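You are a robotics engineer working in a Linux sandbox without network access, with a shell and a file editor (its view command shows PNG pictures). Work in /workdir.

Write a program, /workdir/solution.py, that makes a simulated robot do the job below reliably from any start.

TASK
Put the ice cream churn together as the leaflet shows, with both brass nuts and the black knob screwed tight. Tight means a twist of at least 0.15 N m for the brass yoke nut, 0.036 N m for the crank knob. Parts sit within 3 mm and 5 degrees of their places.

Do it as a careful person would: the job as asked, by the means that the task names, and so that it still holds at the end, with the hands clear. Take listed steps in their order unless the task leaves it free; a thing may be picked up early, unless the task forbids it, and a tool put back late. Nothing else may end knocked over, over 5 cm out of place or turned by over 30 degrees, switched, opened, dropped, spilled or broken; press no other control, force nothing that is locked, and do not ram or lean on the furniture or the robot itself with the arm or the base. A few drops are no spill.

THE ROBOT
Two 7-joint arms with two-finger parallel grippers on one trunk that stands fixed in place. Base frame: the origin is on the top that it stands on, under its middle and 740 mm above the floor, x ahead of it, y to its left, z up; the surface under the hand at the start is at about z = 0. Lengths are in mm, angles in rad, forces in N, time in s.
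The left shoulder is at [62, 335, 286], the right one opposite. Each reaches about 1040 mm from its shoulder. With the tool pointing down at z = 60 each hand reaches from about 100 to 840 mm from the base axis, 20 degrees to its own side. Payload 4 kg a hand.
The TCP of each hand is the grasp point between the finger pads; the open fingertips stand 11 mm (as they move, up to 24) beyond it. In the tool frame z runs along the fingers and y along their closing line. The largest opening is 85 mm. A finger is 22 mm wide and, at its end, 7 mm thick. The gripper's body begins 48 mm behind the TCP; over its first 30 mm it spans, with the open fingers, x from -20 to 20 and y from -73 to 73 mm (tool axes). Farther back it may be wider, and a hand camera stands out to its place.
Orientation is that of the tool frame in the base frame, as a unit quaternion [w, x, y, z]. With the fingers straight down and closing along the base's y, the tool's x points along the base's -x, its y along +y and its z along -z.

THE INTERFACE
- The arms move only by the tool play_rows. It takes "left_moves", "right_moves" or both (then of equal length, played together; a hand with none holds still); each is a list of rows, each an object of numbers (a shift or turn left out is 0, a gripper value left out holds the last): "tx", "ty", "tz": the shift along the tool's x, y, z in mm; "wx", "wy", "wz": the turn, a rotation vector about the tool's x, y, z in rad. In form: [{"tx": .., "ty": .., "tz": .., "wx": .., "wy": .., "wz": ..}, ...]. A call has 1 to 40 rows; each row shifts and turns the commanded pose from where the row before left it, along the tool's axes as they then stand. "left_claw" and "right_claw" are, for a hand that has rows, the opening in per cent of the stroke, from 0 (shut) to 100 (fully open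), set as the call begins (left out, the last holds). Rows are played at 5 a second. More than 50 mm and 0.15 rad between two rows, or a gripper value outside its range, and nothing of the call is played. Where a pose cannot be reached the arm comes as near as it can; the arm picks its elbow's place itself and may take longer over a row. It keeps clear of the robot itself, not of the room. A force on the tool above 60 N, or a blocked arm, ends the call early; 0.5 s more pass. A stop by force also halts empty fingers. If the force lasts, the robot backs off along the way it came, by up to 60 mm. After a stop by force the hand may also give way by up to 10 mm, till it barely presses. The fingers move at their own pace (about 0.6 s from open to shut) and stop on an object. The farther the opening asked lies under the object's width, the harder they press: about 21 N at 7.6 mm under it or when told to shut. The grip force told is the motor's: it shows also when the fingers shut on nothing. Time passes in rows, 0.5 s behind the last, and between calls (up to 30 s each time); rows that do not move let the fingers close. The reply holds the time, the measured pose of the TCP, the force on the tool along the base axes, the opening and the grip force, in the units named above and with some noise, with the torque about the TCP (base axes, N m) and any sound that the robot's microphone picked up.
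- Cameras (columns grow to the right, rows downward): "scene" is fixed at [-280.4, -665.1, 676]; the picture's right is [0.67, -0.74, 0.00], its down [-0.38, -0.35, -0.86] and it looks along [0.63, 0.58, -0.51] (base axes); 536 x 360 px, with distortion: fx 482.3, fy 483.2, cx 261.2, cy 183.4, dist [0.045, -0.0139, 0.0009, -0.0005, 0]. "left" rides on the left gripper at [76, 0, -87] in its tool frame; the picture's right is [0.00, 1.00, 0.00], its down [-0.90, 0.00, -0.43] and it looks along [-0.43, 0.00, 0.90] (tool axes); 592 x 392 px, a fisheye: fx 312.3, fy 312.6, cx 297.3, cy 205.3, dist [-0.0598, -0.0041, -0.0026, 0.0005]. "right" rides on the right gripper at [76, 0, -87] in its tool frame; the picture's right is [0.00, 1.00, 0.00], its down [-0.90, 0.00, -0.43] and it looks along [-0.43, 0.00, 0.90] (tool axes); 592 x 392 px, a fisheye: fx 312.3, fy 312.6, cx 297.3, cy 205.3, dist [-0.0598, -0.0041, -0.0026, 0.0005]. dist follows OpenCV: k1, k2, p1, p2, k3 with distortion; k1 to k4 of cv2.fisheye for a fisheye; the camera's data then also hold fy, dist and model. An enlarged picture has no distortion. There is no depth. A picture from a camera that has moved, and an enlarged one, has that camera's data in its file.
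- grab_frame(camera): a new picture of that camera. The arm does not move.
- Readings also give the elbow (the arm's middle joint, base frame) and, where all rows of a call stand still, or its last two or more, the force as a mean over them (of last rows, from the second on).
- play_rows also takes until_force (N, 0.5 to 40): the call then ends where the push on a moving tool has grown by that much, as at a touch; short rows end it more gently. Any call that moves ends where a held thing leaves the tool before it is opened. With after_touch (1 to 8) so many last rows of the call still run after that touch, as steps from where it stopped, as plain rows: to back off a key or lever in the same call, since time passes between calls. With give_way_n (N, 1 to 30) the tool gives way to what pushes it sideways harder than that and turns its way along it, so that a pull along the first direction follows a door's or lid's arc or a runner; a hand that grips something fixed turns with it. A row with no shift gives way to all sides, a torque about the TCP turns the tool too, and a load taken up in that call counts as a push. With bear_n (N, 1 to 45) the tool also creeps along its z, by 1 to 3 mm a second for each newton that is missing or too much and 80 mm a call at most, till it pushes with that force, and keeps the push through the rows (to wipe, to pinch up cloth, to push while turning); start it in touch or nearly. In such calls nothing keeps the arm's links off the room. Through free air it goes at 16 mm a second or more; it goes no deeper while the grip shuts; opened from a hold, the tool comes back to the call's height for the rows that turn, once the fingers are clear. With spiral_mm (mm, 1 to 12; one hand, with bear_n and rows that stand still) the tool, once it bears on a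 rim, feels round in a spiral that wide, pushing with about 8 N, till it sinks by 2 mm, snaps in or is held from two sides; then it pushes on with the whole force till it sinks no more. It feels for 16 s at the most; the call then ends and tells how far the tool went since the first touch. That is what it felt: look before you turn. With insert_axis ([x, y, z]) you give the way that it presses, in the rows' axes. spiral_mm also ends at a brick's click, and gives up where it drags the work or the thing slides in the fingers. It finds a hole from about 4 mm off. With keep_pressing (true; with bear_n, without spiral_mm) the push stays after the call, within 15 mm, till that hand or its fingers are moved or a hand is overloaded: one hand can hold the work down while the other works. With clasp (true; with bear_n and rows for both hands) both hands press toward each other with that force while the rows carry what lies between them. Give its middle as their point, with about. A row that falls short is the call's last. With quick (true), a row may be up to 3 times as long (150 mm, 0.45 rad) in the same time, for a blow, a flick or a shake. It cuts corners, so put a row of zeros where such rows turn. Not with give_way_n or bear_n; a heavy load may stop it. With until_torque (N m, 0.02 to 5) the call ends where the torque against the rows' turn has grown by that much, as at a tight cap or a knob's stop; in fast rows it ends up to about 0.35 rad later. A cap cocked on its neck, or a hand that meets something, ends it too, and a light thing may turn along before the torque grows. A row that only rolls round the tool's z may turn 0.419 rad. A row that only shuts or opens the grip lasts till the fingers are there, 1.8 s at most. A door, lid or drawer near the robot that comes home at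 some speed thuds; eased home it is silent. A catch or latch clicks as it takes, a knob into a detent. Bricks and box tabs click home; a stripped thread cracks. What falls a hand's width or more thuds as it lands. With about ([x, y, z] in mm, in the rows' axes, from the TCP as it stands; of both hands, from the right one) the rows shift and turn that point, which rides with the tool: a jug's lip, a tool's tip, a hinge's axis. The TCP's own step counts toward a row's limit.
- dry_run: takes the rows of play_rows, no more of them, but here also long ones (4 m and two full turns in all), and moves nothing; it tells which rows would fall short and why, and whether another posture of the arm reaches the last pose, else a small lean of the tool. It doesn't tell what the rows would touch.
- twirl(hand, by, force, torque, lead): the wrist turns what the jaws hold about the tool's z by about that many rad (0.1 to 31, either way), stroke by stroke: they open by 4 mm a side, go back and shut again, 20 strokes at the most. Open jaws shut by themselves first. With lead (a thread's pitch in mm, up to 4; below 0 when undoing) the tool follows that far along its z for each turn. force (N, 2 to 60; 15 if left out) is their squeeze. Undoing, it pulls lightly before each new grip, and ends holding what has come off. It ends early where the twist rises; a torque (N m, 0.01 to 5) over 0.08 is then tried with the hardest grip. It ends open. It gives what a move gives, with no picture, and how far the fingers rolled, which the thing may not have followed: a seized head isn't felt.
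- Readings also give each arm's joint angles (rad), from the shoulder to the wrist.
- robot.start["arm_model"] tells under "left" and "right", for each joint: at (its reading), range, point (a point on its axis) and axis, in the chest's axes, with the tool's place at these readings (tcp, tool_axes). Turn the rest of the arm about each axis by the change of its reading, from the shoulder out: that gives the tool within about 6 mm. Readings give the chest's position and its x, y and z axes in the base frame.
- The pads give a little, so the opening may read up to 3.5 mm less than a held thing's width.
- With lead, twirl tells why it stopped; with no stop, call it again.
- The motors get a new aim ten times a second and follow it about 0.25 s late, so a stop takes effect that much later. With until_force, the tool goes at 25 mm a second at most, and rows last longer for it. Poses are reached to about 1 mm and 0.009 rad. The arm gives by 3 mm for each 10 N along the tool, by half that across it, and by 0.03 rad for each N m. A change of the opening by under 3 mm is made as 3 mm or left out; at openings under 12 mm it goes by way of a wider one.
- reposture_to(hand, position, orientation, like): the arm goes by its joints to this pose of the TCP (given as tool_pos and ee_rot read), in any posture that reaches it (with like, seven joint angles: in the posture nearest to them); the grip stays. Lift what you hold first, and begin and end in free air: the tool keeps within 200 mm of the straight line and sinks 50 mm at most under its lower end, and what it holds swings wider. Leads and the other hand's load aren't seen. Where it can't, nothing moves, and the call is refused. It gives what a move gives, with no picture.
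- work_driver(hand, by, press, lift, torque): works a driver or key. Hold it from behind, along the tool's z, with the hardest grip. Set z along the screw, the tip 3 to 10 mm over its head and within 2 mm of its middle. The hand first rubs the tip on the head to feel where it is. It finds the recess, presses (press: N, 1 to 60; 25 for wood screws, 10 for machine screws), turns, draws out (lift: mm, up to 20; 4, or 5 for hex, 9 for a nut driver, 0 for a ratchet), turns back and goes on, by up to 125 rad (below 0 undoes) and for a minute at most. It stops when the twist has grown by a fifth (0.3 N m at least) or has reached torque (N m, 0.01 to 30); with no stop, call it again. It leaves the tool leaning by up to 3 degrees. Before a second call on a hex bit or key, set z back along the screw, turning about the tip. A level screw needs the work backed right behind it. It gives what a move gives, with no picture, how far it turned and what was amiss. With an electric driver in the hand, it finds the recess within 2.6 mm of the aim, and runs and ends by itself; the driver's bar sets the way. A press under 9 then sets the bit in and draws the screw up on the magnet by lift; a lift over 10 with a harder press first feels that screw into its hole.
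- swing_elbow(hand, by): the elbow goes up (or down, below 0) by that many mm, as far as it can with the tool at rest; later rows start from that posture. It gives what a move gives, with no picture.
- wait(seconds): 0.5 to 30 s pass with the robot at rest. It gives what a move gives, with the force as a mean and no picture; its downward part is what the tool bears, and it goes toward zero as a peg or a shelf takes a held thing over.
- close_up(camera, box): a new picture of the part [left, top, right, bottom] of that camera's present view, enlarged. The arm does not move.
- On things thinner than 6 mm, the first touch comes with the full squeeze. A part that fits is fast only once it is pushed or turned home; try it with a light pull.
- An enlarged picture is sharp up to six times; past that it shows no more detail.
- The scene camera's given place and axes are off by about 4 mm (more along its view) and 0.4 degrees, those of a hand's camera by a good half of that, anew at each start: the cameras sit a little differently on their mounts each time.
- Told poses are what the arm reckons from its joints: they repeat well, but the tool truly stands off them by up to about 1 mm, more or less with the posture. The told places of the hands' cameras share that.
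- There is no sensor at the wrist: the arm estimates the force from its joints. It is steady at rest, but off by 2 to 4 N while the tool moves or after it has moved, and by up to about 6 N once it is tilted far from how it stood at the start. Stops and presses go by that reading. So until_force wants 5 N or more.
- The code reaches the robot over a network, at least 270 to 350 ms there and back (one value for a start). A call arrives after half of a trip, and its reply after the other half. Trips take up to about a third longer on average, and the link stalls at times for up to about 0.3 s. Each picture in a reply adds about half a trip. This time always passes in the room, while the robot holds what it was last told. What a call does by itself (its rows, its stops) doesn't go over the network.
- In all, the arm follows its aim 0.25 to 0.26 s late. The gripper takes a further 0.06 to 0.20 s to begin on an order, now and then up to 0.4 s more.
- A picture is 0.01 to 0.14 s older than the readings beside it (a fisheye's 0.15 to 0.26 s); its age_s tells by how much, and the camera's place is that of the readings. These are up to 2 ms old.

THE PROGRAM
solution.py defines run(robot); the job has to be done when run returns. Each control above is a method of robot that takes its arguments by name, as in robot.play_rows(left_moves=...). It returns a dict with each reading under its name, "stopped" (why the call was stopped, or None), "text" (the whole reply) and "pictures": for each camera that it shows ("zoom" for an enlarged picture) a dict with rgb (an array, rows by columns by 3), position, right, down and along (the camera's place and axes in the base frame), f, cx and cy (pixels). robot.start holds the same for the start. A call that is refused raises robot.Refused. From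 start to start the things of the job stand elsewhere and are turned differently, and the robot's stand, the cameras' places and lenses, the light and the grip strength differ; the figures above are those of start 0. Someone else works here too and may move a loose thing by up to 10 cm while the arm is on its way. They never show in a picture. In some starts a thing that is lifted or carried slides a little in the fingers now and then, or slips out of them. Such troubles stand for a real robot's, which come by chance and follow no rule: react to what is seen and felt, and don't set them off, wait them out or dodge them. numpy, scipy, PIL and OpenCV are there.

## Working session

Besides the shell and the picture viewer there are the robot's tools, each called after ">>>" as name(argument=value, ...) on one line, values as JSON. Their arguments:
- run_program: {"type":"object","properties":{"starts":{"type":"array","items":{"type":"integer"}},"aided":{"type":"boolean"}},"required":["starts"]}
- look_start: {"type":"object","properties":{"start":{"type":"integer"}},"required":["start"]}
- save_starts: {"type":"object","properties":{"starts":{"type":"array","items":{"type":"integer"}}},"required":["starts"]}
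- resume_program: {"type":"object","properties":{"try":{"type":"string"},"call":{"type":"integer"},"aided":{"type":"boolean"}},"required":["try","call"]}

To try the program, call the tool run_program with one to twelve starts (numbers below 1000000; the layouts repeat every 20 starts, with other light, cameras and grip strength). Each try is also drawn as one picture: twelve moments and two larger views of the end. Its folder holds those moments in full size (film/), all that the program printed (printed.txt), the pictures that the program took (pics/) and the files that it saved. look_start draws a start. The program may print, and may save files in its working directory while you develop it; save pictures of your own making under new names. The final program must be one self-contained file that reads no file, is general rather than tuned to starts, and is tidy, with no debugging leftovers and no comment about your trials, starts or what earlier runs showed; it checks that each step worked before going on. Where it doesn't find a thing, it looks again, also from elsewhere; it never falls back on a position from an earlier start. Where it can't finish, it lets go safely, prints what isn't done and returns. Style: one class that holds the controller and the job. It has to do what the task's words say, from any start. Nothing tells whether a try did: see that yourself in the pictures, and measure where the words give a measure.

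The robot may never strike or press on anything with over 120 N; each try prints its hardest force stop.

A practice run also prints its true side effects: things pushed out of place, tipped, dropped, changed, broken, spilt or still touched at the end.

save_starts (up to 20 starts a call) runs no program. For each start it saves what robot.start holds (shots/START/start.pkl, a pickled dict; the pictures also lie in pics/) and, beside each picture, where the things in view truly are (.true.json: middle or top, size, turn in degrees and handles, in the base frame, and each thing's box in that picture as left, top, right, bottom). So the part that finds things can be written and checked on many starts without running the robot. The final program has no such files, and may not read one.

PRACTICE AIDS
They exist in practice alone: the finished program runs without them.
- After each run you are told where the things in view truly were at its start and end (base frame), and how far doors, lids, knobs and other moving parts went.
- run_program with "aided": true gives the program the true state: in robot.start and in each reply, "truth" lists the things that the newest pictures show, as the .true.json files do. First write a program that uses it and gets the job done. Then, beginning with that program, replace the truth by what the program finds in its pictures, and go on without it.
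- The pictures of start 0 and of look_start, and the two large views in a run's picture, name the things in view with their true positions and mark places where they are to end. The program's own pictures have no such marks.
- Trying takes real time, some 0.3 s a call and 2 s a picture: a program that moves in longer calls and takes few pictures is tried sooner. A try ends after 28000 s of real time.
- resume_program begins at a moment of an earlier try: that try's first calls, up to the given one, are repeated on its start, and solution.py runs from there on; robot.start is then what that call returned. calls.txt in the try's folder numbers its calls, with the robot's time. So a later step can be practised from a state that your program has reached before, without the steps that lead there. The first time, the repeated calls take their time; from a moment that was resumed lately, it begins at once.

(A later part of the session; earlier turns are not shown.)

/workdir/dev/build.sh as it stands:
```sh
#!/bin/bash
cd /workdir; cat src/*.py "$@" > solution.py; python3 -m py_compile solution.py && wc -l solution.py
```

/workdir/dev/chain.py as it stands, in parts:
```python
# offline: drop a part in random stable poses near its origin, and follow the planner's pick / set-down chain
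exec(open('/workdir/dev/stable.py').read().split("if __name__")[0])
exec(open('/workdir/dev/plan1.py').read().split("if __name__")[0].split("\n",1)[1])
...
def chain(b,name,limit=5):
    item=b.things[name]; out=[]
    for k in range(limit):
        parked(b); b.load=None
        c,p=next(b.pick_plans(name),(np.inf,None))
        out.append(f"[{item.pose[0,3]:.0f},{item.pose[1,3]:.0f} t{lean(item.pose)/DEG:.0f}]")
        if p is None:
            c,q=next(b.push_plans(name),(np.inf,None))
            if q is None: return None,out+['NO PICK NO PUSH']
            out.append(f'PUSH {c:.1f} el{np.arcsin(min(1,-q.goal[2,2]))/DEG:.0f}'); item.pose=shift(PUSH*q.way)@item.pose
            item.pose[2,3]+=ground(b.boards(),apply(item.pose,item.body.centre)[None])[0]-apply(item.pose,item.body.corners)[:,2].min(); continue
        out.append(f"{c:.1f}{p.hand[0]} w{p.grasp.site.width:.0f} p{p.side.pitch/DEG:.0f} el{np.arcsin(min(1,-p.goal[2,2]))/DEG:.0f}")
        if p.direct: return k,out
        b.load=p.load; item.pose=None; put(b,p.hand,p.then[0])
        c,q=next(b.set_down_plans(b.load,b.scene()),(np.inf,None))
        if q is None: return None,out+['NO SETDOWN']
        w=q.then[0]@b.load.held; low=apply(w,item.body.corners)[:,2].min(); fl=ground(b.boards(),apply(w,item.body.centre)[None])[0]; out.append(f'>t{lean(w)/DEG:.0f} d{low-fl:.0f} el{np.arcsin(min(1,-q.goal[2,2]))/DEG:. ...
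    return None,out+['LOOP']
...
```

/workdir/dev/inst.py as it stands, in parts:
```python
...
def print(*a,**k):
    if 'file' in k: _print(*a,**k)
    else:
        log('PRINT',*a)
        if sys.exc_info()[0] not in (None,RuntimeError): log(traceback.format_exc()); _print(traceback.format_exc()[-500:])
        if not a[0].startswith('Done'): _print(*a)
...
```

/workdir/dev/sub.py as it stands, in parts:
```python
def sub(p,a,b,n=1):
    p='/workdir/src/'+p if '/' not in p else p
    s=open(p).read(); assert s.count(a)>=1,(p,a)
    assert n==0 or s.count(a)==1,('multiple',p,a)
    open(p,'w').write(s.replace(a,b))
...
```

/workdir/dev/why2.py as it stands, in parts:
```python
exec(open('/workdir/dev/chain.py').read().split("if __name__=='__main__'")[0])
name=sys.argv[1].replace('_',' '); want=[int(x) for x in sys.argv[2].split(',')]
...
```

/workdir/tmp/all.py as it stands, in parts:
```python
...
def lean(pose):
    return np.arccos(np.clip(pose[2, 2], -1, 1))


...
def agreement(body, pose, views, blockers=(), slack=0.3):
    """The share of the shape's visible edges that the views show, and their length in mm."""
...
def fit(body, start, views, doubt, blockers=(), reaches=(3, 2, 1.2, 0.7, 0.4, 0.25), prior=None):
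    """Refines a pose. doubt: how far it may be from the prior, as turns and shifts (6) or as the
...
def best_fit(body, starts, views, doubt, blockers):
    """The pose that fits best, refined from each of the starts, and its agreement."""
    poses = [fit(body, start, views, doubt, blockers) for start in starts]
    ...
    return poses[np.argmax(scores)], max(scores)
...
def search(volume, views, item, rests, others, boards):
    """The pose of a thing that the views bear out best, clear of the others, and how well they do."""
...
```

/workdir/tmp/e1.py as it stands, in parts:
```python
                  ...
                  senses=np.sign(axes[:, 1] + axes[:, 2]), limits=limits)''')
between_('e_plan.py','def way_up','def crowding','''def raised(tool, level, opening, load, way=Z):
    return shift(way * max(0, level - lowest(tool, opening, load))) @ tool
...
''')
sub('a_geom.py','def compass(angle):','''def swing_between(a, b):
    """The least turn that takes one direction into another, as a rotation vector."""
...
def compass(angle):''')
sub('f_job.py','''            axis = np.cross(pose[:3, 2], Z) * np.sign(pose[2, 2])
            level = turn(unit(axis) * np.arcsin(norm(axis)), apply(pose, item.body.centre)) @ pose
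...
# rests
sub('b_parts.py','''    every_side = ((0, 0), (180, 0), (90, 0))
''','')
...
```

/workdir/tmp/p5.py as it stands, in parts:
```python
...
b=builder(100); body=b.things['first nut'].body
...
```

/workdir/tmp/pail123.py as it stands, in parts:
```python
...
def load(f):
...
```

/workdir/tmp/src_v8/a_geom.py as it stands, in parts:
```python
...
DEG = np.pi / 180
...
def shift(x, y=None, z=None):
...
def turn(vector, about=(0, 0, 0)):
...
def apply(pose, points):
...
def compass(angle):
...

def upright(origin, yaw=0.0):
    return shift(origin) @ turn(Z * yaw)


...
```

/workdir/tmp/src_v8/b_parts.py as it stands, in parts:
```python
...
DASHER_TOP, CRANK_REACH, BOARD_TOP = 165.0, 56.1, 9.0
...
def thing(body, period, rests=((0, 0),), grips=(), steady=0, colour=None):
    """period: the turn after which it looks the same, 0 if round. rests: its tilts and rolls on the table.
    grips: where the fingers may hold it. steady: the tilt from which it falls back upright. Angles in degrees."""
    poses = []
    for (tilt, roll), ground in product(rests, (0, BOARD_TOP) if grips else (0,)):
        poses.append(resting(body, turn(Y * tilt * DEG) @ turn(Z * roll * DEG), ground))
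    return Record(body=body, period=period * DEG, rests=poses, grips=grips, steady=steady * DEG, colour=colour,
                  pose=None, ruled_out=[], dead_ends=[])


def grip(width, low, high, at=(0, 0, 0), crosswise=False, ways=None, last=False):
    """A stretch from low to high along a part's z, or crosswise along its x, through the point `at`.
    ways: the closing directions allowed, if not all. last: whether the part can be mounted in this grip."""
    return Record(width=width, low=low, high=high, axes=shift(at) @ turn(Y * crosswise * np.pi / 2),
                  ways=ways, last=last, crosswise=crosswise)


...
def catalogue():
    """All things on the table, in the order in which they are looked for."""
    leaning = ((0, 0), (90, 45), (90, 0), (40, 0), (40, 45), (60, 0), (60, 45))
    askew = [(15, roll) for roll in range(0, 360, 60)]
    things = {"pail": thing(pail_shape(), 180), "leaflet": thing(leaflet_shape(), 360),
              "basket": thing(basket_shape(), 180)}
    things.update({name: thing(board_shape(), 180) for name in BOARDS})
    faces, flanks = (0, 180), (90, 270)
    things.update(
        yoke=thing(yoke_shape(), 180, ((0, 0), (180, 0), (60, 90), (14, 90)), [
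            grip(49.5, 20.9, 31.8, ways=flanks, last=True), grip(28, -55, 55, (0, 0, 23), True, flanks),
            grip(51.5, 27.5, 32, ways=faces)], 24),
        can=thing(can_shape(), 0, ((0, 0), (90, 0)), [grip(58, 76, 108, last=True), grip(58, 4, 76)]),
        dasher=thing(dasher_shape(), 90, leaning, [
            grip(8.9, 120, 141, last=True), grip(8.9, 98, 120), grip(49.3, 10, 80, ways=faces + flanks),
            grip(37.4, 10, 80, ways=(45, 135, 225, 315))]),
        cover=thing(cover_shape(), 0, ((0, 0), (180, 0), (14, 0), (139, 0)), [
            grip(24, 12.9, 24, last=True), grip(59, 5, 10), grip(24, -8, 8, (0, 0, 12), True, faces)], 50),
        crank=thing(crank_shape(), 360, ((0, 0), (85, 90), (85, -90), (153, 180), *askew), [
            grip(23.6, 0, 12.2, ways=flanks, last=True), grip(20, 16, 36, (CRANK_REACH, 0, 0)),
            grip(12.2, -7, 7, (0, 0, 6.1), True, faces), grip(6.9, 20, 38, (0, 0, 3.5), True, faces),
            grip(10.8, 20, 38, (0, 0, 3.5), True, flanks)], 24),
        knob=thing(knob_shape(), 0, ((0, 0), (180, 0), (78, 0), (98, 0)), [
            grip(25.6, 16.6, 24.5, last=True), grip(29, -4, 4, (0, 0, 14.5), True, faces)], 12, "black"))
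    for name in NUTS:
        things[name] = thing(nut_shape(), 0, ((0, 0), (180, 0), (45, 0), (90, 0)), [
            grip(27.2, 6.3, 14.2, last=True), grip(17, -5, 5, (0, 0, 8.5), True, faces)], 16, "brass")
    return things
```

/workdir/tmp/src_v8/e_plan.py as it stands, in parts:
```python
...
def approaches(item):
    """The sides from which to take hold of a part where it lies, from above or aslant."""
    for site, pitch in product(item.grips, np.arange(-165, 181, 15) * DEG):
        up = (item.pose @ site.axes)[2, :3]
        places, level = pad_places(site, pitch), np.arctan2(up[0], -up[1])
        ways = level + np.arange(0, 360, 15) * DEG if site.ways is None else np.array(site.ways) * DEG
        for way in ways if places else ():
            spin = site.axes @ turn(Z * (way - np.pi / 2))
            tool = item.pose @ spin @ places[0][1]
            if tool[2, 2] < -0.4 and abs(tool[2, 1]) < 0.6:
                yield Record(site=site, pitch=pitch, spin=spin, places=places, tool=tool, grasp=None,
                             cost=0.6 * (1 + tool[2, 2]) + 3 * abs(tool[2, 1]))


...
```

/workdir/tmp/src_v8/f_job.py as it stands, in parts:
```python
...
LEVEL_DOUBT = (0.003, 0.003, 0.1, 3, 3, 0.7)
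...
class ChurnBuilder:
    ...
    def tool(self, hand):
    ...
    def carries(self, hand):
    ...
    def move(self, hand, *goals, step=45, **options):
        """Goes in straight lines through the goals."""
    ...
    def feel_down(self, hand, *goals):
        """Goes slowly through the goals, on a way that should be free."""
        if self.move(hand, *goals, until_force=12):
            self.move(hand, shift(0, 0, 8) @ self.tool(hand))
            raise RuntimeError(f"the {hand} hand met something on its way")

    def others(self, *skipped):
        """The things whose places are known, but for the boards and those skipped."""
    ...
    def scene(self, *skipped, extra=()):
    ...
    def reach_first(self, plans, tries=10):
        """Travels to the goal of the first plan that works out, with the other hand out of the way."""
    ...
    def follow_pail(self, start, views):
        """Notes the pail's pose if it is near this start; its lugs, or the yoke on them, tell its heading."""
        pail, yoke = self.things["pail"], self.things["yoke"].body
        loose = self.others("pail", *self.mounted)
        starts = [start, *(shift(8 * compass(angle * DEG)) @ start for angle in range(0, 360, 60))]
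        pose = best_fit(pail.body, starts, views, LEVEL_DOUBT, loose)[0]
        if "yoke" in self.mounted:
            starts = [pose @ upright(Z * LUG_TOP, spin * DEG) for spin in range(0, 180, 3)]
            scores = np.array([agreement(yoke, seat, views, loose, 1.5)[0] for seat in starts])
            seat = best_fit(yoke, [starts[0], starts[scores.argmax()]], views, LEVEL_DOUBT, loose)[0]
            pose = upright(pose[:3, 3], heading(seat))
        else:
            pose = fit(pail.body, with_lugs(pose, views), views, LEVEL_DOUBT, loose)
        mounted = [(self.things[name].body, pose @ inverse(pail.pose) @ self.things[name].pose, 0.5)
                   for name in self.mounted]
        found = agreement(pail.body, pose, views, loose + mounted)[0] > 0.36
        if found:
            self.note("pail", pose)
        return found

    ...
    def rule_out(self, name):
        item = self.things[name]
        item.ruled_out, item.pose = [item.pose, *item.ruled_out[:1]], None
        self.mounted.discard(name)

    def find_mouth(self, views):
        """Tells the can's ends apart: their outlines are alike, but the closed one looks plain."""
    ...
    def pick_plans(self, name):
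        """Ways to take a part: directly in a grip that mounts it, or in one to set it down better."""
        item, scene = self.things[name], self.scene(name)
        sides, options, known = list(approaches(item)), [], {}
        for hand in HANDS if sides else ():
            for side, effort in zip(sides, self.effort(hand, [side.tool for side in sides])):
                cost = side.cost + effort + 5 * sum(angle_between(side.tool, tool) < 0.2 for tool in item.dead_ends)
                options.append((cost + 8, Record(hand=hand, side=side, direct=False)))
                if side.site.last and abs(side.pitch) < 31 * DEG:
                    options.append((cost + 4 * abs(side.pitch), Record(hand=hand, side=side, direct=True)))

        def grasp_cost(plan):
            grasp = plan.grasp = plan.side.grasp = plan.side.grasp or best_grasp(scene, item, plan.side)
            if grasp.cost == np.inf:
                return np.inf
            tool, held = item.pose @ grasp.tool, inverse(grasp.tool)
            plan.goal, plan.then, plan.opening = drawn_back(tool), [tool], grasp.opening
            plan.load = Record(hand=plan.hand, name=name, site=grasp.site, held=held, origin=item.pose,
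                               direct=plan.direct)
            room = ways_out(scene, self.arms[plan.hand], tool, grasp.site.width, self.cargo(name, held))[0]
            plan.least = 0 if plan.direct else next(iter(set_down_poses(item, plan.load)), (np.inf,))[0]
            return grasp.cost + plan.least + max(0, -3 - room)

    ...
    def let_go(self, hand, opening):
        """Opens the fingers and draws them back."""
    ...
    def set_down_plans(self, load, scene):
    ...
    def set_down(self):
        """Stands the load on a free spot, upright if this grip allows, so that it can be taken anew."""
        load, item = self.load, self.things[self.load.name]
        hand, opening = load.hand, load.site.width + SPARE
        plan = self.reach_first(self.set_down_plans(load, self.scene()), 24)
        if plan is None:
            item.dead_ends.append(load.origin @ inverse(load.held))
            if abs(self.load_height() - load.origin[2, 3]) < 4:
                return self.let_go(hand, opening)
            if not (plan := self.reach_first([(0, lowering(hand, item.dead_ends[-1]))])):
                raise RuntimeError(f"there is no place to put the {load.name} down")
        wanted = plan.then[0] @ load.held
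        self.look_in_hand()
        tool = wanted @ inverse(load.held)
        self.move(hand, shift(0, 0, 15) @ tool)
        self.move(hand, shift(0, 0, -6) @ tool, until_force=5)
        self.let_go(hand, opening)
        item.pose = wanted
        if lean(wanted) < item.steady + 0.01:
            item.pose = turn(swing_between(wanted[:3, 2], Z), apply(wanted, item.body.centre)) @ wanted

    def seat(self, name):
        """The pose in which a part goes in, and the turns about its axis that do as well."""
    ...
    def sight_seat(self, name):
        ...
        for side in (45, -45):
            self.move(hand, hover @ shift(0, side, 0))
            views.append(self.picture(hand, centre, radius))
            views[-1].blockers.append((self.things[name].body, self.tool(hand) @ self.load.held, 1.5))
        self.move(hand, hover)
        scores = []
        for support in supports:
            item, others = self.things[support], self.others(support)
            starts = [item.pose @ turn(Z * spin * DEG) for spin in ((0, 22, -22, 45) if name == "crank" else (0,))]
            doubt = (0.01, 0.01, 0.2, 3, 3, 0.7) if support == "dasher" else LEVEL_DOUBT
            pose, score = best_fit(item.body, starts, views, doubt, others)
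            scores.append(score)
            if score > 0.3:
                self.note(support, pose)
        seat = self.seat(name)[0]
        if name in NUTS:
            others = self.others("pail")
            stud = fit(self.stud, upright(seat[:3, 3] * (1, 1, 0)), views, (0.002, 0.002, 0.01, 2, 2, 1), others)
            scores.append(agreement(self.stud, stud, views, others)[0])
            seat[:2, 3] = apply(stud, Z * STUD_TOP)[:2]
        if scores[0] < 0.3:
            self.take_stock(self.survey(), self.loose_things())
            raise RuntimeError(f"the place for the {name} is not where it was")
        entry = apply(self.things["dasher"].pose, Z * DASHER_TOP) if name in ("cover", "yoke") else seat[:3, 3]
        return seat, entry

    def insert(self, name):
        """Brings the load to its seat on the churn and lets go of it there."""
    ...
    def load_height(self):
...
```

```bash
cd /workdir; cat > tmp/ed.py <<'EOF'
import sys; sys.path.insert(0,'/workdir/dev')
from sub import *
f='b_parts.py'
sub(f,'''def grip(width, low, high, at=(0, 0, 0), crosswise=False, ways=None, last=False):
    """A stretch from low to high along a part's z, or crosswise along its x, through the point `at`.
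    ways: the closing directions allowed, if not all. last: whether the part can be mounted in this grip."""
    return Record(width=width, low=low, high=high, axes=shift(at) @ turn(Y * crosswise * np.pi / 2),
                  ways=ways, last=last, crosswise=crosswise)
''','''def grip(width, low, high, at=(0, 0, 0), crosswise=False, ways=None, last=False, bulging=False):
    """A stretch from low to high along a part's z, or crosswise along its x, through the point `at`.
    ways: the closing directions allowed, if not all. last: whether the part can be mounted in this grip.
    bulging: whether each pad touches at one point only, so that the part's weight can swing it round."""
    return Record(width=width, low=low, high=high, axes=shift(at) @ turn(Y * crosswise * np.pi / 2),
                  ways=ways, last=last, crosswise=crosswise, bulging=bulging)
''')
sub(f,"grip(20, 16, 36, (CRANK_REACH, 0, 0)),","grip(20, 16, 36, (CRANK_REACH, 0, 0), bulging=True),")
f='e_plan.py'
sub(f,'''                yield Record(site=site, pitch=pitch, spin=spin, places=places, tool=tool, grasp=None,
                             cost=0.6 * (1 + tool[2, 2]) + 3 * abs(tool[2, 1]))
''','''                lever = abs(np.cross(Z, tool[:3, 1]) @ apply(item.pose, item.body.centre, ) - 0)
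''')
sub(f,'''                lever = abs(np.cross(Z, tool[:3, 1]) @ apply(item.pose, item.body.centre, ) - 0)
''','''                lever = abs(np.cross(Z, tool[:3, 1]) @ item.pose[:3, :3] @ (item.body.centre - site.axes[:3, 3]))
                yield Record(site=site, pitch=pitch, spin=spin, places=places, tool=tool, grasp=None,
                             cost=0.6 * (1 + tool[2, 2]) + 3 * abs(tool[2, 1]) + site.bulging * lever / 6)
''')
f='a_geom.py'
sub(f,'''def upright(origin''','''def all_round(pose, radius):
    """A pose, and six more that lie round it on the level."""
    return [pose, *(shift(radius * compass(angle * DEG)) @ pose for angle in range(0, 360, 60))]


def upright(origin''')
sub(f,'def all_round(','def with_neighbours(')
f='f_job.py'
sub(f,'''        starts = [start, *(shift(8 * compass(angle * DEG)) @ start for angle in range(0, 360, 60))]
        pose = best_fit(pail.body, starts, views, LEVEL_DOUBT, loose)[0]
''','''        pose = best_fit(pail.body, with_neighbours(start, 8), views, LEVEL_DOUBT, loose)[0]
''')
sub(f,'''            starts = [item.pose @ turn(Z * spin * DEG) for spin in ((0, 22, -22, 45) if name == "crank" else (0,))]
''','''            starts = [start @ turn(Z * spin * DEG) for start in with_neighbours(item.pose, 2.5)
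                      for spin in ((0, 22, -22, 45) if name == "crank" else (0,))]
''')
sub(f,'''            others = self.others("pail")
            stud = fit(self.stud, upright(seat[:3, 3] * (1, 1, 0)), views, (0.002, 0.002, 0.01, 2, 2, 1), others)
            scores.append(agreement(self.stud, stud, views, others)[0])
''','''            starts = with_neighbours(upright(seat[:3, 3] * (1, 1, 0)), 2.5)
            stud, score = best_fit(self.stud, starts, views, (0.002, 0.002, 0.01, 2, 2, 1), self.others("pail"))
            scores.append(score)
''')
sub(f,'''        if self.move(hand, *goals, until_force=12):
            self.move(hand, shift(0, 0, 8) @ self.tool(hand))
''','''        if self.move(hand, *goals, until_force=12):
            if self.carries(hand):
                self.load.direct, self.load.bumped = False, True
            self.move(hand, shift(0, 0, 8) @ self.tool(hand))
''')
sub(f,'''                               direct=plan.direct)''','''                               direct=plan.direct, bumped=False)''')
sub(f,'''        plan = self.reach_first(self.set_down_plans(load, self.scene()), 24)
''','''        if load.bumped and self.load_height() < 70:    # it hangs lower than was thought, and has met the table
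            return self.let_go(hand, opening)
        plan = self.reach_first(self.set_down_plans(load, self.scene()), 24)
''')
sub('/workdir/dev/chain.py',"p{p.side.pitch/DEG:.0f} el","p{p.side.pitch/DEG:.0f} a{np.arcsin(min(1,abs(p.grasp.tool[1,1])))/DEG:.0f} el")
EOF
python3 tmp/ed.py && dev/build.sh && awk 'length>120' src/*.py;  (SHOW=-1 timeout 550 python3 dev/chain.py crank 40 3 > tmp/chain_after.txt 2>&1); tail -42 tmp/chain_after.txt | cut -c1-200
```

```text
2011 solution.py
0 16 1 [442,-101 t0] 10.2r w20 p15 a8 el75 >t0 d-0 el75 [498,-365 t0] 3.1r w24 p0 a90 el90 3s
1 0 0 [331,-254 t0] 3.9r w24 p0 a90 el90 1s
2 12 0 [300,-202 t0] 4.3l w24 p0 a90 el90 1s
3 11 1 [429,-209 t80] 14.9r w20 p75 a6 el85 >t12 d-0 el27 [524,-298 t0] 3.2r w24 p0 a90 el90 3s
4 13 1 [338,-132 t85] 15.8l w20 p-45 a4 el50 >t0 d0 el45 [246,313 t0] 4.4r w24 p0 a90 el90 3s
5 12 1 [436,-209 t85] 17.5r w20 p90 a4 el85 >t24 d-0 el24 [447,-314 t0] 3.2r w24 p0 a90 el90 2s
6 3 1 [249,18 t0] 10.8r w20 p-15 a3 el75 >t0 d0 el75 [445,-297 t0] 3.5r w24 p0 a90 el90 3s
7 11 1 [333,-215 t151] 19.4r w20 p105 a43 el43 >t24 d9 el9 [476,-298 t0] 3.1r w24 p0 a90 el90 7s
8 11 0 [295,-146 t0] 4.2l w24 p0 a90 el90 1s
9 6 1 [482,-247 t80] 15.1r w20 p75 a5 el85 >t12 d-0 el27 [473,-295 t0] 4.2r w24 p0 a90 el90 2s
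10 3 1 [488,37 t0] 10.2r w20 p15 a4 el75 >t0 d0 el75 [507,-241 t0] 3.7r w24 p0 a90 el90 3s
11 17 1 [388,7 t0] 10.2r w20 p0 a3 el90 >t0 d-0 el90 [354,-153 t0] 3.8l w24 p0 a90 el90 3s
12 1 1 [252,-220 t0] 9.9r w20 p-30 a8 el60 >t0 d-0 el60 [411,-378 t0] 3.2r w24 p0 a90 el90 2s
13 11 1 [435,-63 t89] 11.5r w24 p75 a90 el76 >t12 d0 el27 [526,-295 t0] 3.3r w24 p0 a90 el90 3s
14 0 0 [380,-256 t0] 3.3r w24 p0 a90 el90 0s
15 12 1 [295,-239 t148] 19.6r w20 p105 a19 el41 >t24 d16 el9 [393,-314 t0] 3.4r w24 p0 a90 el90 4s
16 12 1 [278,-226 t148] 16.0r w20 p105 a64 el45 >t24 d-0 el9 [406,-290 t0] 3.3r w24 p0 a90 el90 5s
17 0 3 [377,-90 t85] PUSH 7.0 el65 [400,-51 t85] PUSH 10.0 el45 [400,-96 t85] 19.0r w20 p90 a19 el74 >t24 d-0 el24 [474,-425 t0] 3.0r w24 p0 a90 el90 7s
18 11 1 [503,-132 t80] 15.6r w20 p90 a6 el80 >t24 d0 el24 [516,-258 t0] 3.2r w24 p0 a90 el90 2s
19 7 0 [557,-177 t0] 7.3r w24 p-30 a90 el60 0s
20 1 0 [328,-219 t0] 4.3r w24 p0 a90 el90 0s
21 1 1 [349,-104 t55] 12.2r w20 p-45 a36 el65 >t0 d-0 el45 [396,-366 t0] 3.3r w24 p0 a90 el90 2s
22 0 0 [454,-264 t0] 8.6r w24 p-30 a90 el60 0s
23 6 2 [369,-154 t154] 19.4r w11 p45 a90 el71 >t105 d-0 el60 [397,-245 t154] 18.0r w20 p105 a71 el40 >t24 d2 el9 [366,-191 t0] 3.6r w24 p0 a90 el90 11s
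24 7 0 [539,-244 t0] 3.3r w24 p0 a90 el90 0s
25 3 1 [426,18 t85] 17.8r w20 p75 a19 el72 >t12 d0 el27 [393,-348 t0] 3.7r w24 p0 a90 el90 2s
26 7 1 [445,-98 t85] 15.1r w20 p75 a4 el80 >t12 d-0 el27 [476,-322 t0] 3.2r w24 p0 a90 el90 3s
27 16 2 [410,32 t80] 35.3r w12 p-90 a0 el78 >t80 d0 el78 [529,-316 t80] 13.0r w20 p-45 a5 el55 >t0 d0 el45 [564,-284 t0] 3.1r w24 p0 a90 el90 4s
28 17 1 [496,30 t0] 10.1r w20 p15 a4 el75 >t0 d0 el75 [501,-237 t0] 3.6r w24 p0 a90 el90 3s
29 16 0 [356,-144 t0] 3.3r w24 p0 a90 el90 0s
30 0 0 [303,-265 t0] 4.4l w24 p0 a90 el90 1s
31 7 1 [355,-223 t80] 13.5r w20 p45 a5 el55 >t0 d-0 el45 [393,-348 t0] 3.4r w24 p0 a90 el90 3s
32 0 1 [317,-289 t85] 14.2r w20 p60 a4 el65 >t0 d-0 el30 [484,-415 t0] 2.8r w24 p0 a90 el90 2s
33 1 1 [471,-233 t80] 15.1r w20 p-45 a6 el55 >t0 d-0 el45 [484,-366 t0] 3.0r w24 p0 a90 el90 2s
34 3 1 [427,65 t0] 10.1r w20 p-15 a2 el75 >t0 d-0 el75 [438,-247 t0] 3.7r w24 p0 a90 el90 2s
35 7 1 [459,-36 t80] 15.0r w20 p-45 a5 el55 >t0 d-0 el45 [433,-348 t0] 3.2r w24 p0 a90 el90 3s
36 11 1 [413,-135 t80] 13.7r w20 p45 a6 el55 >t0 d-0 el45 [524,-298 t0] 3.2r w24 p0 a90 el90 2s
37 13 1 [405,-87 t80] 14.9r w20 p75 a6 el85 >t12 d-0 el27 [444,-297 t0] 3.0r w24 p0 a90 el90 2s
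38 17 0 [355,-40 t0] 3.6l w24 p0 a90 el90 1s
39 11 1 [411,-143 t80] 14.8r w20 p75 a5 el85 >t12 d-0 el27 [476,-325 t0] 3.2r w24 p0 a90 el90 3s
crank {1: 26, 0: 11, 3: 1, 2: 2}
```

```bash
cd /workdir; cat > tmp/ed.py <<'EOF'
import sys; sys.path.insert(0,'/workdir/dev')
from sub import *
f='e_plan.py'
sub(f,'''                lever = abs(np.cross(Z, tool[:3, 1]) @ item.pose[:3, :3] @ (item.body.centre - site.axes[:3, 3]))
''','''                lever = abs(np.cross(Z, tool[:3, 1]) @ item.pose[:3, :3] @ overhang)
''')
sub(f,'''        up = (item.pose @ site.axes)[2, :3]
''','''        up = (item.pose @ site.axes)[2, :3]
        overhang = item.body.centre - apply(site.axes, Z * (site.low + site.high) / 2)
''')
EOF
python3 tmp/ed.py && dev/build.sh && awk 'length>120' src/*.py;  (SHOW=-1 timeout 550 python3 dev/chain.py crank 40 3 > tmp/chain_after.txt 2>&1); tail -42 tmp/chain_after.txt | grep -v " 0 \[" | cut -c1-200
```

```text
2012 solution.py
0 16 1 [442,-101 t0] 10.2r w20 p15 a8 el75 >t0 d-0 el75 [498,-365 t0] 3.1r w24 p0 a90 el90 3s
3 11 1 [429,-209 t80] 12.4r w20 p75 a6 el85 >t12 d-0 el27 [524,-298 t0] 3.2r w24 p0 a90 el90 3s
4 13 1 [338,-132 t85] 13.2l w20 p-45 a4 el50 >t0 d0 el45 [246,313 t0] 4.4r w24 p0 a90 el90 3s
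5 12 1 [436,-209 t85] 14.9r w20 p90 a4 el85 >t24 d-0 el24 [447,-314 t0] 3.2r w24 p0 a90 el90 2s
6 3 1 [249,18 t0] 10.8r w20 p-15 a3 el75 >t0 d0 el75 [445,-297 t0] 3.5r w24 p0 a90 el90 3s
7 11 2 [333,-215 t151] 19.9r w11 p-30 a90 el53 >t105 d-0 el75 [500,-345 t154] 18.3r w20 p105 a86 el41 >t24 d1 el9 [514,-288 t0] 3.3r w24 p0 a90 el90 11s
9 6 1 [482,-247 t80] 12.6r w20 p75 a5 el85 >t12 d-0 el27 [473,-295 t0] 4.2r w24 p0 a90 el90 2s
10 3 1 [488,37 t0] 10.2r w20 p15 a4 el75 >t0 d0 el75 [507,-241 t0] 3.7r w24 p0 a90 el90 2s
11 17 1 [388,7 t0] 10.2r w20 p0 a3 el90 >t0 d-0 el90 [354,-153 t0] 3.8l w24 p0 a90 el90 3s
12 1 1 [252,-220 t0] 9.9r w20 p-30 a8 el60 >t0 d-0 el60 [411,-378 t0] 3.2r w24 p0 a90 el90 2s
13 11 1 [435,-63 t89] 11.5r w24 p75 a90 el76 >t12 d0 el27 [526,-295 t0] 3.3r w24 p0 a90 el90 4s
15 12 2 [295,-239 t148] 19.7r w20 p105 a4 el35 >t90 d-0 el75 [454,-347 t85] 11.5r w20 p-45 a4 el50 >t0 d-0 el45 [474,-377 t0] 3.3r w24 p0 a90 el90 6s
16 12 1 [278,-226 t148] 18.2r w20 p105 a64 el45 >t24 d-0 el9 [406,-290 t0] 3.3r w24 p0 a90 el90 6s
17 0 3 [377,-90 t85] PUSH 7.0 el65 [400,-51 t85] PUSH 10.0 el45 [400,-96 t85] 16.7r w20 p90 a19 el74 >t24 d-0 el24 [474,-425 t0] 3.0r w24 p0 a90 el90 9s
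18 11 1 [503,-132 t80] 13.2r w20 p90 a6 el80 >t24 d0 el24 [516,-258 t0] 3.2r w24 p0 a90 el90 3s
21 1 1 [349,-104 t55] 12.6r w20 p-45 a21 el75 >t0 d-0 el45 [393,-352 t0] 3.3r w24 p0 a90 el90 3s
23 6 None [369,-154 t154] 19.4r w11 p45 a90 el71 >t105 d-0 el60 [397,-245 t154] 18.9r w11 p-30 a90 el56 >t105 d-0 el75 [437,-365 t154] 18.7r w11 p-60 a90 el85 >t105 d0 el45 [449,-352 t154] 18.6r w11 p
25 3 1 [426,18 t85] 15.5r w20 p75 a19 el72 >t12 d0 el27 [393,-348 t0] 3.7r w24 p0 a90 el90 2s
26 7 1 [445,-98 t85] 12.4r w20 p75 a4 el80 >t12 d-0 el27 [476,-322 t0] 3.2r w24 p0 a90 el90 3s
27 16 2 [410,32 t80] 35.3r w12 p-90 a0 el78 >t80 d0 el78 [529,-316 t80] 10.6r w20 p-45 a5 el55 >t0 d0 el45 [564,-284 t0] 3.1r w24 p0 a90 el90 4s
28 17 1 [496,30 t0] 10.1r w20 p15 a4 el75 >t0 d0 el75 [501,-237 t0] 3.6r w24 p0 a90 el90 3s
31 7 1 [355,-223 t80] 11.0r w20 p45 a5 el55 >t0 d-0 el45 [393,-348 t0] 3.4r w24 p0 a90 el90 3s
32 0 1 [317,-289 t85] 11.6r w20 p60 a4 el65 >t0 d-0 el30 [484,-415 t0] 2.8r w24 p0 a90 el90 2s
33 1 1 [471,-233 t80] 12.6r w20 p-45 a6 el55 >t0 d-0 el45 [484,-366 t0] 3.0r w24 p0 a90 el90 2s
34 3 1 [427,65 t0] 10.1r w20 p-15 a2 el75 >t0 d-0 el75 [438,-247 t0] 3.7r w24 p0 a90 el90 2s
35 7 1 [459,-36 t80] 12.5r w20 p-45 a5 el55 >t0 d-0 el45 [433,-348 t0] 3.2r w24 p0 a90 el90 3s
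36 11 1 [413,-135 t80] 11.2r w20 p45 a6 el55 >t0 d-0 el45 [524,-298 t0] 3.2r w24 p0 a90 el90 2s
37 13 1 [405,-87 t80] 12.4r w20 p75 a6 el85 >t12 d-0 el27 [444,-297 t0] 3.0r w24 p0 a90 el90 2s
39 11 1 [411,-143 t80] 12.4r w20 p75 a5 el85 >t12 d-0 el27 [476,-325 t0] 3.2r w24 p0 a90 el90 3s
crank {1: 24, 0: 11, 2: 3, 3: 1, None: 1}
```

```bash
cd /workdir; sed -i 's|site.bulging \* lever / 6|site.bulging * lever / 15|' src/e_plan.py; dev/build.sh; (SHOW=-1 timeout 280 python3 dev/chain.py crank 40 3 > tmp/chain_after.txt 2>&1 & SHOW=-1 timeout 280 python3 dev/chain.py crank 50 11 > tmp/chain_after2.txt 2>&1; wait); cat tmp/chain_after.txt tmp/chain_after2.txt | grep -v " 0 \[" | grep -v "^[0-9]* [0-9]* 1 \[[-0-9,]* t8" | cut -c1-230
```

```text
2012 solution.py
0 16 1 [442,-101 t0] 9.8r w20 p15 a8 el75 >t0 d-0 el75 [498,-365 t0] 3.1r w24 p0 a90 el90 3s
6 3 1 [249,18 t0] 10.7r w20 p-15 a3 el75 >t0 d0 el75 [445,-297 t0] 3.5r w24 p0 a90 el90 5s
7 11 1 [333,-215 t151] 19.4r w20 p105 a43 el43 >t24 d9 el9 [476,-298 t0] 3.1r w24 p0 a90 el90 8s
10 3 1 [488,37 t0] 10.0r w20 p15 a4 el75 >t0 d0 el75 [507,-241 t0] 3.7r w24 p0 a90 el90 3s
11 17 1 [388,7 t0] 10.0r w20 p0 a3 el90 >t0 d-0 el90 [354,-153 t0] 3.8l w24 p0 a90 el90 4s
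12 1 1 [252,-220 t0] 9.5r w20 p-30 a8 el60 >t0 d-0 el60 [411,-378 t0] 3.2r w24 p0 a90 el90 2s
15 12 2 [295,-239 t148] 19.4r w20 p105 a4 el35 >t90 d-0 el75 [454,-347 t85] 11.0r w20 p-45 a4 el50 >t0 d-0 el45 [474,-377 t0] 3.3r w24 p0 a90 el90 6s
16 12 1 [278,-226 t148] 15.8r w20 p105 a64 el45 >t24 d-0 el9 [406,-290 t0] 3.3r w24 p0 a90 el90 5s
17 0 3 [377,-90 t85] PUSH 7.0 el65 [400,-51 t85] PUSH 10.0 el45 [400,-96 t85] 16.1r w20 p90 a19 el74 >t24 d-0 el24 [474,-425 t0] 3.0r w24 p0 a90 el90 8s
21 1 1 [349,-104 t55] 11.6r w20 p-45 a21 el75 >t0 d-0 el45 [393,-352 t0] 3.3r w24 p0 a90 el90 3s
23 6 2 [369,-154 t154] 19.4r w11 p45 a90 el71 >t105 d-0 el60 [397,-245 t154] 17.2r w20 p105 a71 el40 >t24 d2 el9 [366,-191 t0] 3.6r w24 p0 a90 el90 11s
27 16 2 [410,32 t80] 35.3r w12 p-90 a0 el78 >t80 d0 el78 [529,-316 t80] 10.0r w20 p-45 a5 el55 >t0 d0 el45 [564,-284 t0] 3.1r w24 p0 a90 el90 4s
28 17 1 [496,30 t0] 9.9r w20 p15 a4 el75 >t0 d0 el75 [501,-237 t0] 3.6r w24 p0 a90 el90 4s
34 3 1 [427,65 t0] 10.0r w20 p-15 a2 el75 >t0 d-0 el75 [438,-247 t0] 3.7r w24 p0 a90 el90 4s
crank {1: 25, 0: 11, 2: 3, 3: 1}
0 1 1 [495,-229 t0] 9.0r w20 p-15 a0 el75 >t0 d-0 el75 [527,-352 t0] 3.0r w24 p0 a90 el90 3s
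3 3 1 [405,12 t0] 10.9r w20 p-30 a16 el60 >t0 d-0 el60 [485,-319 t0] 3.3r w24 p0 a90 el90 8s
5 3 2 [441,9 t85] 33.3r w12 p-90 a0 el84 >t85 d-0 el84 [491,-322 t85] 11.4r w20 p75 a4 el80 >t12 d0 el27 [487,-348 t0] 3.4r w24 p0 a90 el90 4s
23 16 1 [373,42 t13] 10.4r w20 p0 a6 el77 >t0 d0 el90 [486,-274 t0] 3.0r w24 p0 a90 el90 4s
24 12 None [305,-163 t153] 19.9r w11 p-30 a90 el54 >t105 d-0 el75 [420,-347 t154] 18.5r w11 p-30 a90 el56 >t105 d-0 el75 [420,-347 t154] 18.5r w11 p-30 a90 el56 >t105 d-0 el75 [420,-347 t154] 18.5r w11 p-30 a90 el56 >t105 d-0 el75
30 11 2 [473,-14 t85] 33.2r w12 p-105 a0 el78 >t85 d0 el78 [552,-304 t85] 10.8r w20 p60 a4 el65 >t0 d-0 el30 [513,-311 t0] 3.1r w24 p0 a90 el90 5s
31 7 1 [447,-219 t148] 16.8l w20 p105 a49 el47 >t24 d2 el9 [364,278 t0] 3.7l w24 p0 a90 el90 6s
33 3 1 [398,21 t71] 20.3r w20 p105 a20 el53 >t24 d15 el9 [356,-281 t0] 4.1l w24 p0 a90 el90 3s
34 3 2 [340,-35 t80] 33.5r w12 p90 a0 el78 >t90 d-0 el90 [412,-254 t85] 12.8r w20 p75 a4 el80 >t12 d0 el27 [444,-254 t0] 3.6r w24 p0 a90 el90 6s
35 16 1 [452,-42 t0] 9.5r w20 p15 a2 el75 >t0 d-0 el75 [507,-271 t0] 3.2r w24 p0 a90 el90 2s
42 3 1 [360,11 t0] 10.1r w20 p-15 a7 el75 >t0 d-0 el75 [447,-304 t0] 3.5r w24 p0 a90 el90 4s
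44 16 2 [446,28 t82] 33.9r w7 p-90 a0 el81 >t90 d0 el90 [494,-333 t85] 10.9r w20 p-45 a4 el50 >t0 d-0 el45 [524,-324 t0] 3.0r w24 p0 a90 el90 4s
46 16 1 [443,15 t148] 18.0r w20 p105 a34 el45 >t24 d6 el9 [476,-284 t0] 2.9r w24 p0 a90 el90 5s
47 12 1 [392,-113 t0] 9.8r w20 p15 a8 el75 >t0 d0 el75 [505,-381 t0] 3.3r w24 p0 a90 el90 3s
crank {1: 24, 0: 21, 2: 4, None: 1}
```

```bash
cd /workdir; cat > tmp/ed.py <<'EOF'
import sys; sys.path.insert(0,'/workdir/dev')
from sub import *
sub('b_parts.py',"pose=None, ruled_out=[], dead_ends=[])","pose=None, ruled_out=[], dead_ends=[], taken=[])")
f='f_job.py'
sub(f,'''                options.append((cost + 8, Record(hand=hand, side=side, direct=False)))
''','''                repeats = sum(site is side.site and abs(tilt - lean(item.pose)) < 0.3 for site, tilt in item.taken)
                options.append((cost + 8 + 2 * repeats, Record(hand=hand, side=side, direct=False)))
''')
sub(f,'''        self.mounted.discard(name)
        return True
''','''        item.taken.append((plan.grasp.site, lean(pose)))
        self.mounted.discard(name)
        return True
''')
sub('/workdir/dev/chain.py',"        b.load=p.load; item.pose=None;","        item.taken.append((p.grasp.site,lean(item.pose))); b.load=p.load; item.pose=None;")
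EOF
python3 tmp/ed.py && dev/build.sh && awk 'length>120' src/*.py; (SHOW=1 timeout 500 python3 dev/chain.py crank 120 11 > tmp/chain_after.txt 2>&1 & (for p in knob first_nut cover dasher; do SHOW=2 timeout 130 python3 dev/chain.py $p 25 5; done) > tmp/chain_after2.txt 2>&1; wait); cat tmp/chain_after.txt tmp/chain_after2.txt | cut -c1-250
```

```text
2014 solution.py
5 3 2 [441,9 t85] 33.3r w12 p-90 a0 el84 >t85 d-0 el84 [491,-322 t85] 11.4r w20 p75 a4 el80 >t12 d0 el27 [487,-348 t0] 3.4r w24 p0 a90 el90 5s
24 12 4 [305,-163 t153] 19.9r w11 p-30 a90 el54 >t105 d-0 el75 [420,-347 t154] 19.1r w24 p-135 a90 el71 >t105 d0 el60 [420,-347 t154] 20.2r w20 p-135 a86 el71 >t105 d-0 el60 [414,-387 t153] 21.0r w20 p105 a52 el41 >t24 d10 el9 [396,-300 t0] 3.3r w24 
30 11 2 [473,-14 t85] 33.2r w12 p-105 a0 el78 >t85 d0 el78 [552,-304 t85] 10.8r w20 p60 a4 el65 >t0 d-0 el30 [513,-311 t0] 3.1r w24 p0 a90 el90 6s
34 3 2 [340,-35 t80] 33.5r w12 p90 a0 el78 >t90 d-0 el90 [412,-254 t85] 12.8r w20 p75 a4 el80 >t12 d0 el27 [444,-254 t0] 3.6r w24 p0 a90 el90 7s
44 16 2 [446,28 t82] 33.9r w7 p-90 a0 el81 >t90 d0 el90 [494,-333 t85] 10.9r w20 p-45 a4 el50 >t0 d-0 el45 [524,-324 t0] 3.0r w24 p0 a90 el90 6s
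56 16 2 [362,-66 t85] 33.5r w7 p-105 a0 el78 >t85 d1 el78 [510,-331 t85] 11.7r w20 p-75 a4 el80 >t24 d0 el39 [524,-351 t0] 2.9r w24 p0 a90 el90 4s
57 0 2 [435,-201 t148] 21.0r w20 p-135 a19 el67 >t105 d0 el60 [460,-435 t85] 11.5r w20 p75 a4 el80 >t12 d-0 el27 [436,-415 t0] 3.0r w24 p0 a90 el90 6s
85 3 2 [404,25 t85] 34.1r w12 p-120 a0 el64 >t85 d1 el64 [467,-301 t85] 11.2r w20 p60 a4 el65 >t0 d-0 el30 [433,-308 t0] 3.4r w24 p0 a90 el90 5s
99 11 2 [348,-154 t148] 20.1r w20 p-150 a34 el82 >t105 d-0 el45 [396,-376 t85] 10.3r w20 p-45 a4 el50 >t0 d-0 el45 [406,-375 t0] 3.4r w24 p0 a90 el90 9s
102 7 2 [404,-93 t85] 32.7r w12 p-105 a0 el78 >t85 d1 el78 [451,-333 t85] 10.4r w20 p-45 a4 el50 >t0 d-0 el45 [487,-348 t0] 3.2r w24 p0 a90 el90 4s
108 12 2 [453,-233 t85] 32.1r w12 p-90 a0 el84 >t90 d0 el90 [527,-345 t85] 12.3r w20 p90 a4 el85 >t24 d0 el24 [513,-314 t0] 3.2r w24 p0 a90 el90 4s
114 13 2 [394,47 t151] 22.6r w20 p135 a73 el72 >t105 d-0 el60 [437,-281 t85] 10.3r w20 p60 a4 el65 >t0 d-0 el30 [436,-297 t0] 2.8r w24 p0 a90 el90 8s
115 13 2 [340,-10 t85] 35.6l w12 p-135 a0 el49 >t85 d2 el49 [294,283 t85] 15.2r w20 p90 a4 el85 >t24 d0 el24 [444,-297 t0] 3.0r w24 p0 a90 el90 5s
crank {1: 67, 0: 40, 2: 12, 4: 1}
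knob {1: 11, 2: 1, 0: 13}
first nut {0: 9, 1: 8, 2: 8}
cover {1: 7, 0: 17, 2: 1}
dasher {0: 11, 1: 14}
```

```bash
cd /workdir; python3 - <<'EOF'
import glob,re
for f in sorted(glob.glob('runs/0[2-9]*/log.txt')):
    L=open(f).read().split('\n'); t0=None
    for i,l in enumerate(L):
        if 'pick ->' in l: t0=int(re.search(r' (\d+)s',l)[1]); k=i
        if '!!' in l and 'slipped' in l and t0:
            t=int(re.search(r' (\d+)s',l)[1])
            nxt=[x for x in L[i:i+40] if re.search(r'(search|TUMBLE) ',x)]
            print(f[5:-8],t-t0,l.split('!!')[1].replace(' slipped out of the fingers',''),'|',nxt[0].split(']',1)[1].strip()[:70] if nxt else '')
EOF
```

```text
025_start5 3  insert the cover | search cover (301.7,308.0,8.7 l0.2 h-1) 1.23 err[ 0.7  0.9 -0.3] ttilt
025_start5 4  insert the crank | search crank (458.3,-183.8,8.9 l0.3 h89) 0.87 err[ 0.9 -0.5  0.1] ttil
026_start7 10  insert the cover | search cover (132.5,259.0,-1.1 l0.9 h0) 1.04 err[ 1.4  0.1 -1.1] ttilt
027_start13 5  set_down the dasher | search dasher (373.8,337.8,30.8 l90.1 h-59) 0.71 err[-1.3  0.   2.7] t
028_start11 3  insert the yoke | search yoke (427.5,-227.6,6.2 l3.2 h159) 0.88 err[ 0.5 -0.9  0.6] ttil
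028_start11 4  insert the second nut | search second nut (347.6,268.5,13.4 l20.8 h-2) 0.73 err[1.7 0.4 1.4] t
030_start11 4  insert the dasher | search dasher (459.5,227.4,10.2 l0.4 h62) 0.56 err[ 0.9 -0.8  0.7] tti
030_start9 5  insert the cover | search cover (183.9,318.3,9.9 l0.2 h0) 1.19 err[0.8 0.3 0.9] ttilt0 ty
035_start16 17  set_down the crank | search crank (509.6,-338.1,12.3 l85.2 h-171) 0.92 err[-0.8 -0.9 -0. ] 
035_start9 4  insert the dasher | search dasher (153.0,233.5,10.3 l0.2 h21) 0.73 err[-0.1 -0.1  0.8] tti
039_start9 9  insert the can | search can (278.7,61.1,12.9 l0.6 h-1) 0.83 err[-0.1 -0.4 -1.1] ttilt0 
040_start9 3  insert the cover | search cover (192.0,331.0,9.4 l0.2 h-0) 1.19 err[1.  0.1 0.4] ttilt0 t
042_start40 3  set_down the can | search can (322.7,66.9,-0.4 l0.1 h-0) 1.02 err[-0.2 -0.1 -0.4] ttilt18
042_start44 11  set_down the crank | 
046_start62 8  set_down the first nut | search crank (270.1,-93.2,7.7 l0.1 h-11) 0.95 err[-1.1 -0.6 -1.3] ttil
046_start64 12  set_down the knob | search crank (425.0,331.2,5.6 l86.7 h94) 0.25 err[-58.9 325.7  -0.9] t
046_start64 17  set_down the crank | search crank (565.7,-175.3,12.9 l86.0 h177) 0.84 err[0.2 0.2 0.1] ttil
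047_start60 4  insert the can | search can (335.8,258.2,9.2 l0.3 h1) 1.01 err[0.5 0.2 0.2] ttilt0 tyaw
047_start66 4  set_down the can | search can (505.5,339.7,28.9 l89.9 h98) 0.92 err[0.1 1.  0.1] ttilt90 
047_start66 4  insert the second nut | search second nut (276.5,-150.1,9.2 l5.3 h-1) 0.81 err[-1.1 -0.8 -0.3]
047_start77 4  insert the can | search can (453.3,417.6,9.4 l0.3 h-2) 1.06 err[-0.8  1.3  0.4] ttilt0 
047_start77 3  insert the dasher | search dasher (415.2,313.6,9.7 l0.1 h-3) 0.74 err[0.1 1.7 0.2] ttilt0 
049_start121 4  insert the cover | search cover (173.1,310.5,10.0 l1.5 h-0) 0.98 err[-0.7  0.2  1. ] ttil
049_start121 4  insert the first nut | search first nut (177.9,-139.2,10.5 l2.6 h-1) 0.98 err[ 0.7 -0.5  1. ]
049_start121 83  set_down the crank | search crank (407.9,-377.8,12.3 l85.8 h-133) 0.86 err[-0.4 -1.1  0. ] 
049_start121 10  set_down the crank | search crank (373.6,-301.1,11.2 l84.4 h96) 0.47 err[-450.9  160.   742
049_start122 9  insert the can | search can (389.4,228.5,27.7 l89.1 h-63) 0.80 err[ 3.1  0.1 -0.4] ttil
049_start122 3  insert the dasher | search dasher (320.6,296.0,9.9 l0.1 h8) 0.74 err[ 2.5 -0.   0.4] ttilt
049_start122 4  insert the crank | search crank (274.8,1.9,12.9 l80.6 h-95) 0.73 err[1.2 1.1 1.5] ttilt88
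```

```bash
cd /workdir; cp -r src tmp/src_v9; cp solution.py tmp/clean_v9.py; dev/build.sh dev/inst.py
```

```text
2207 solution.py
```

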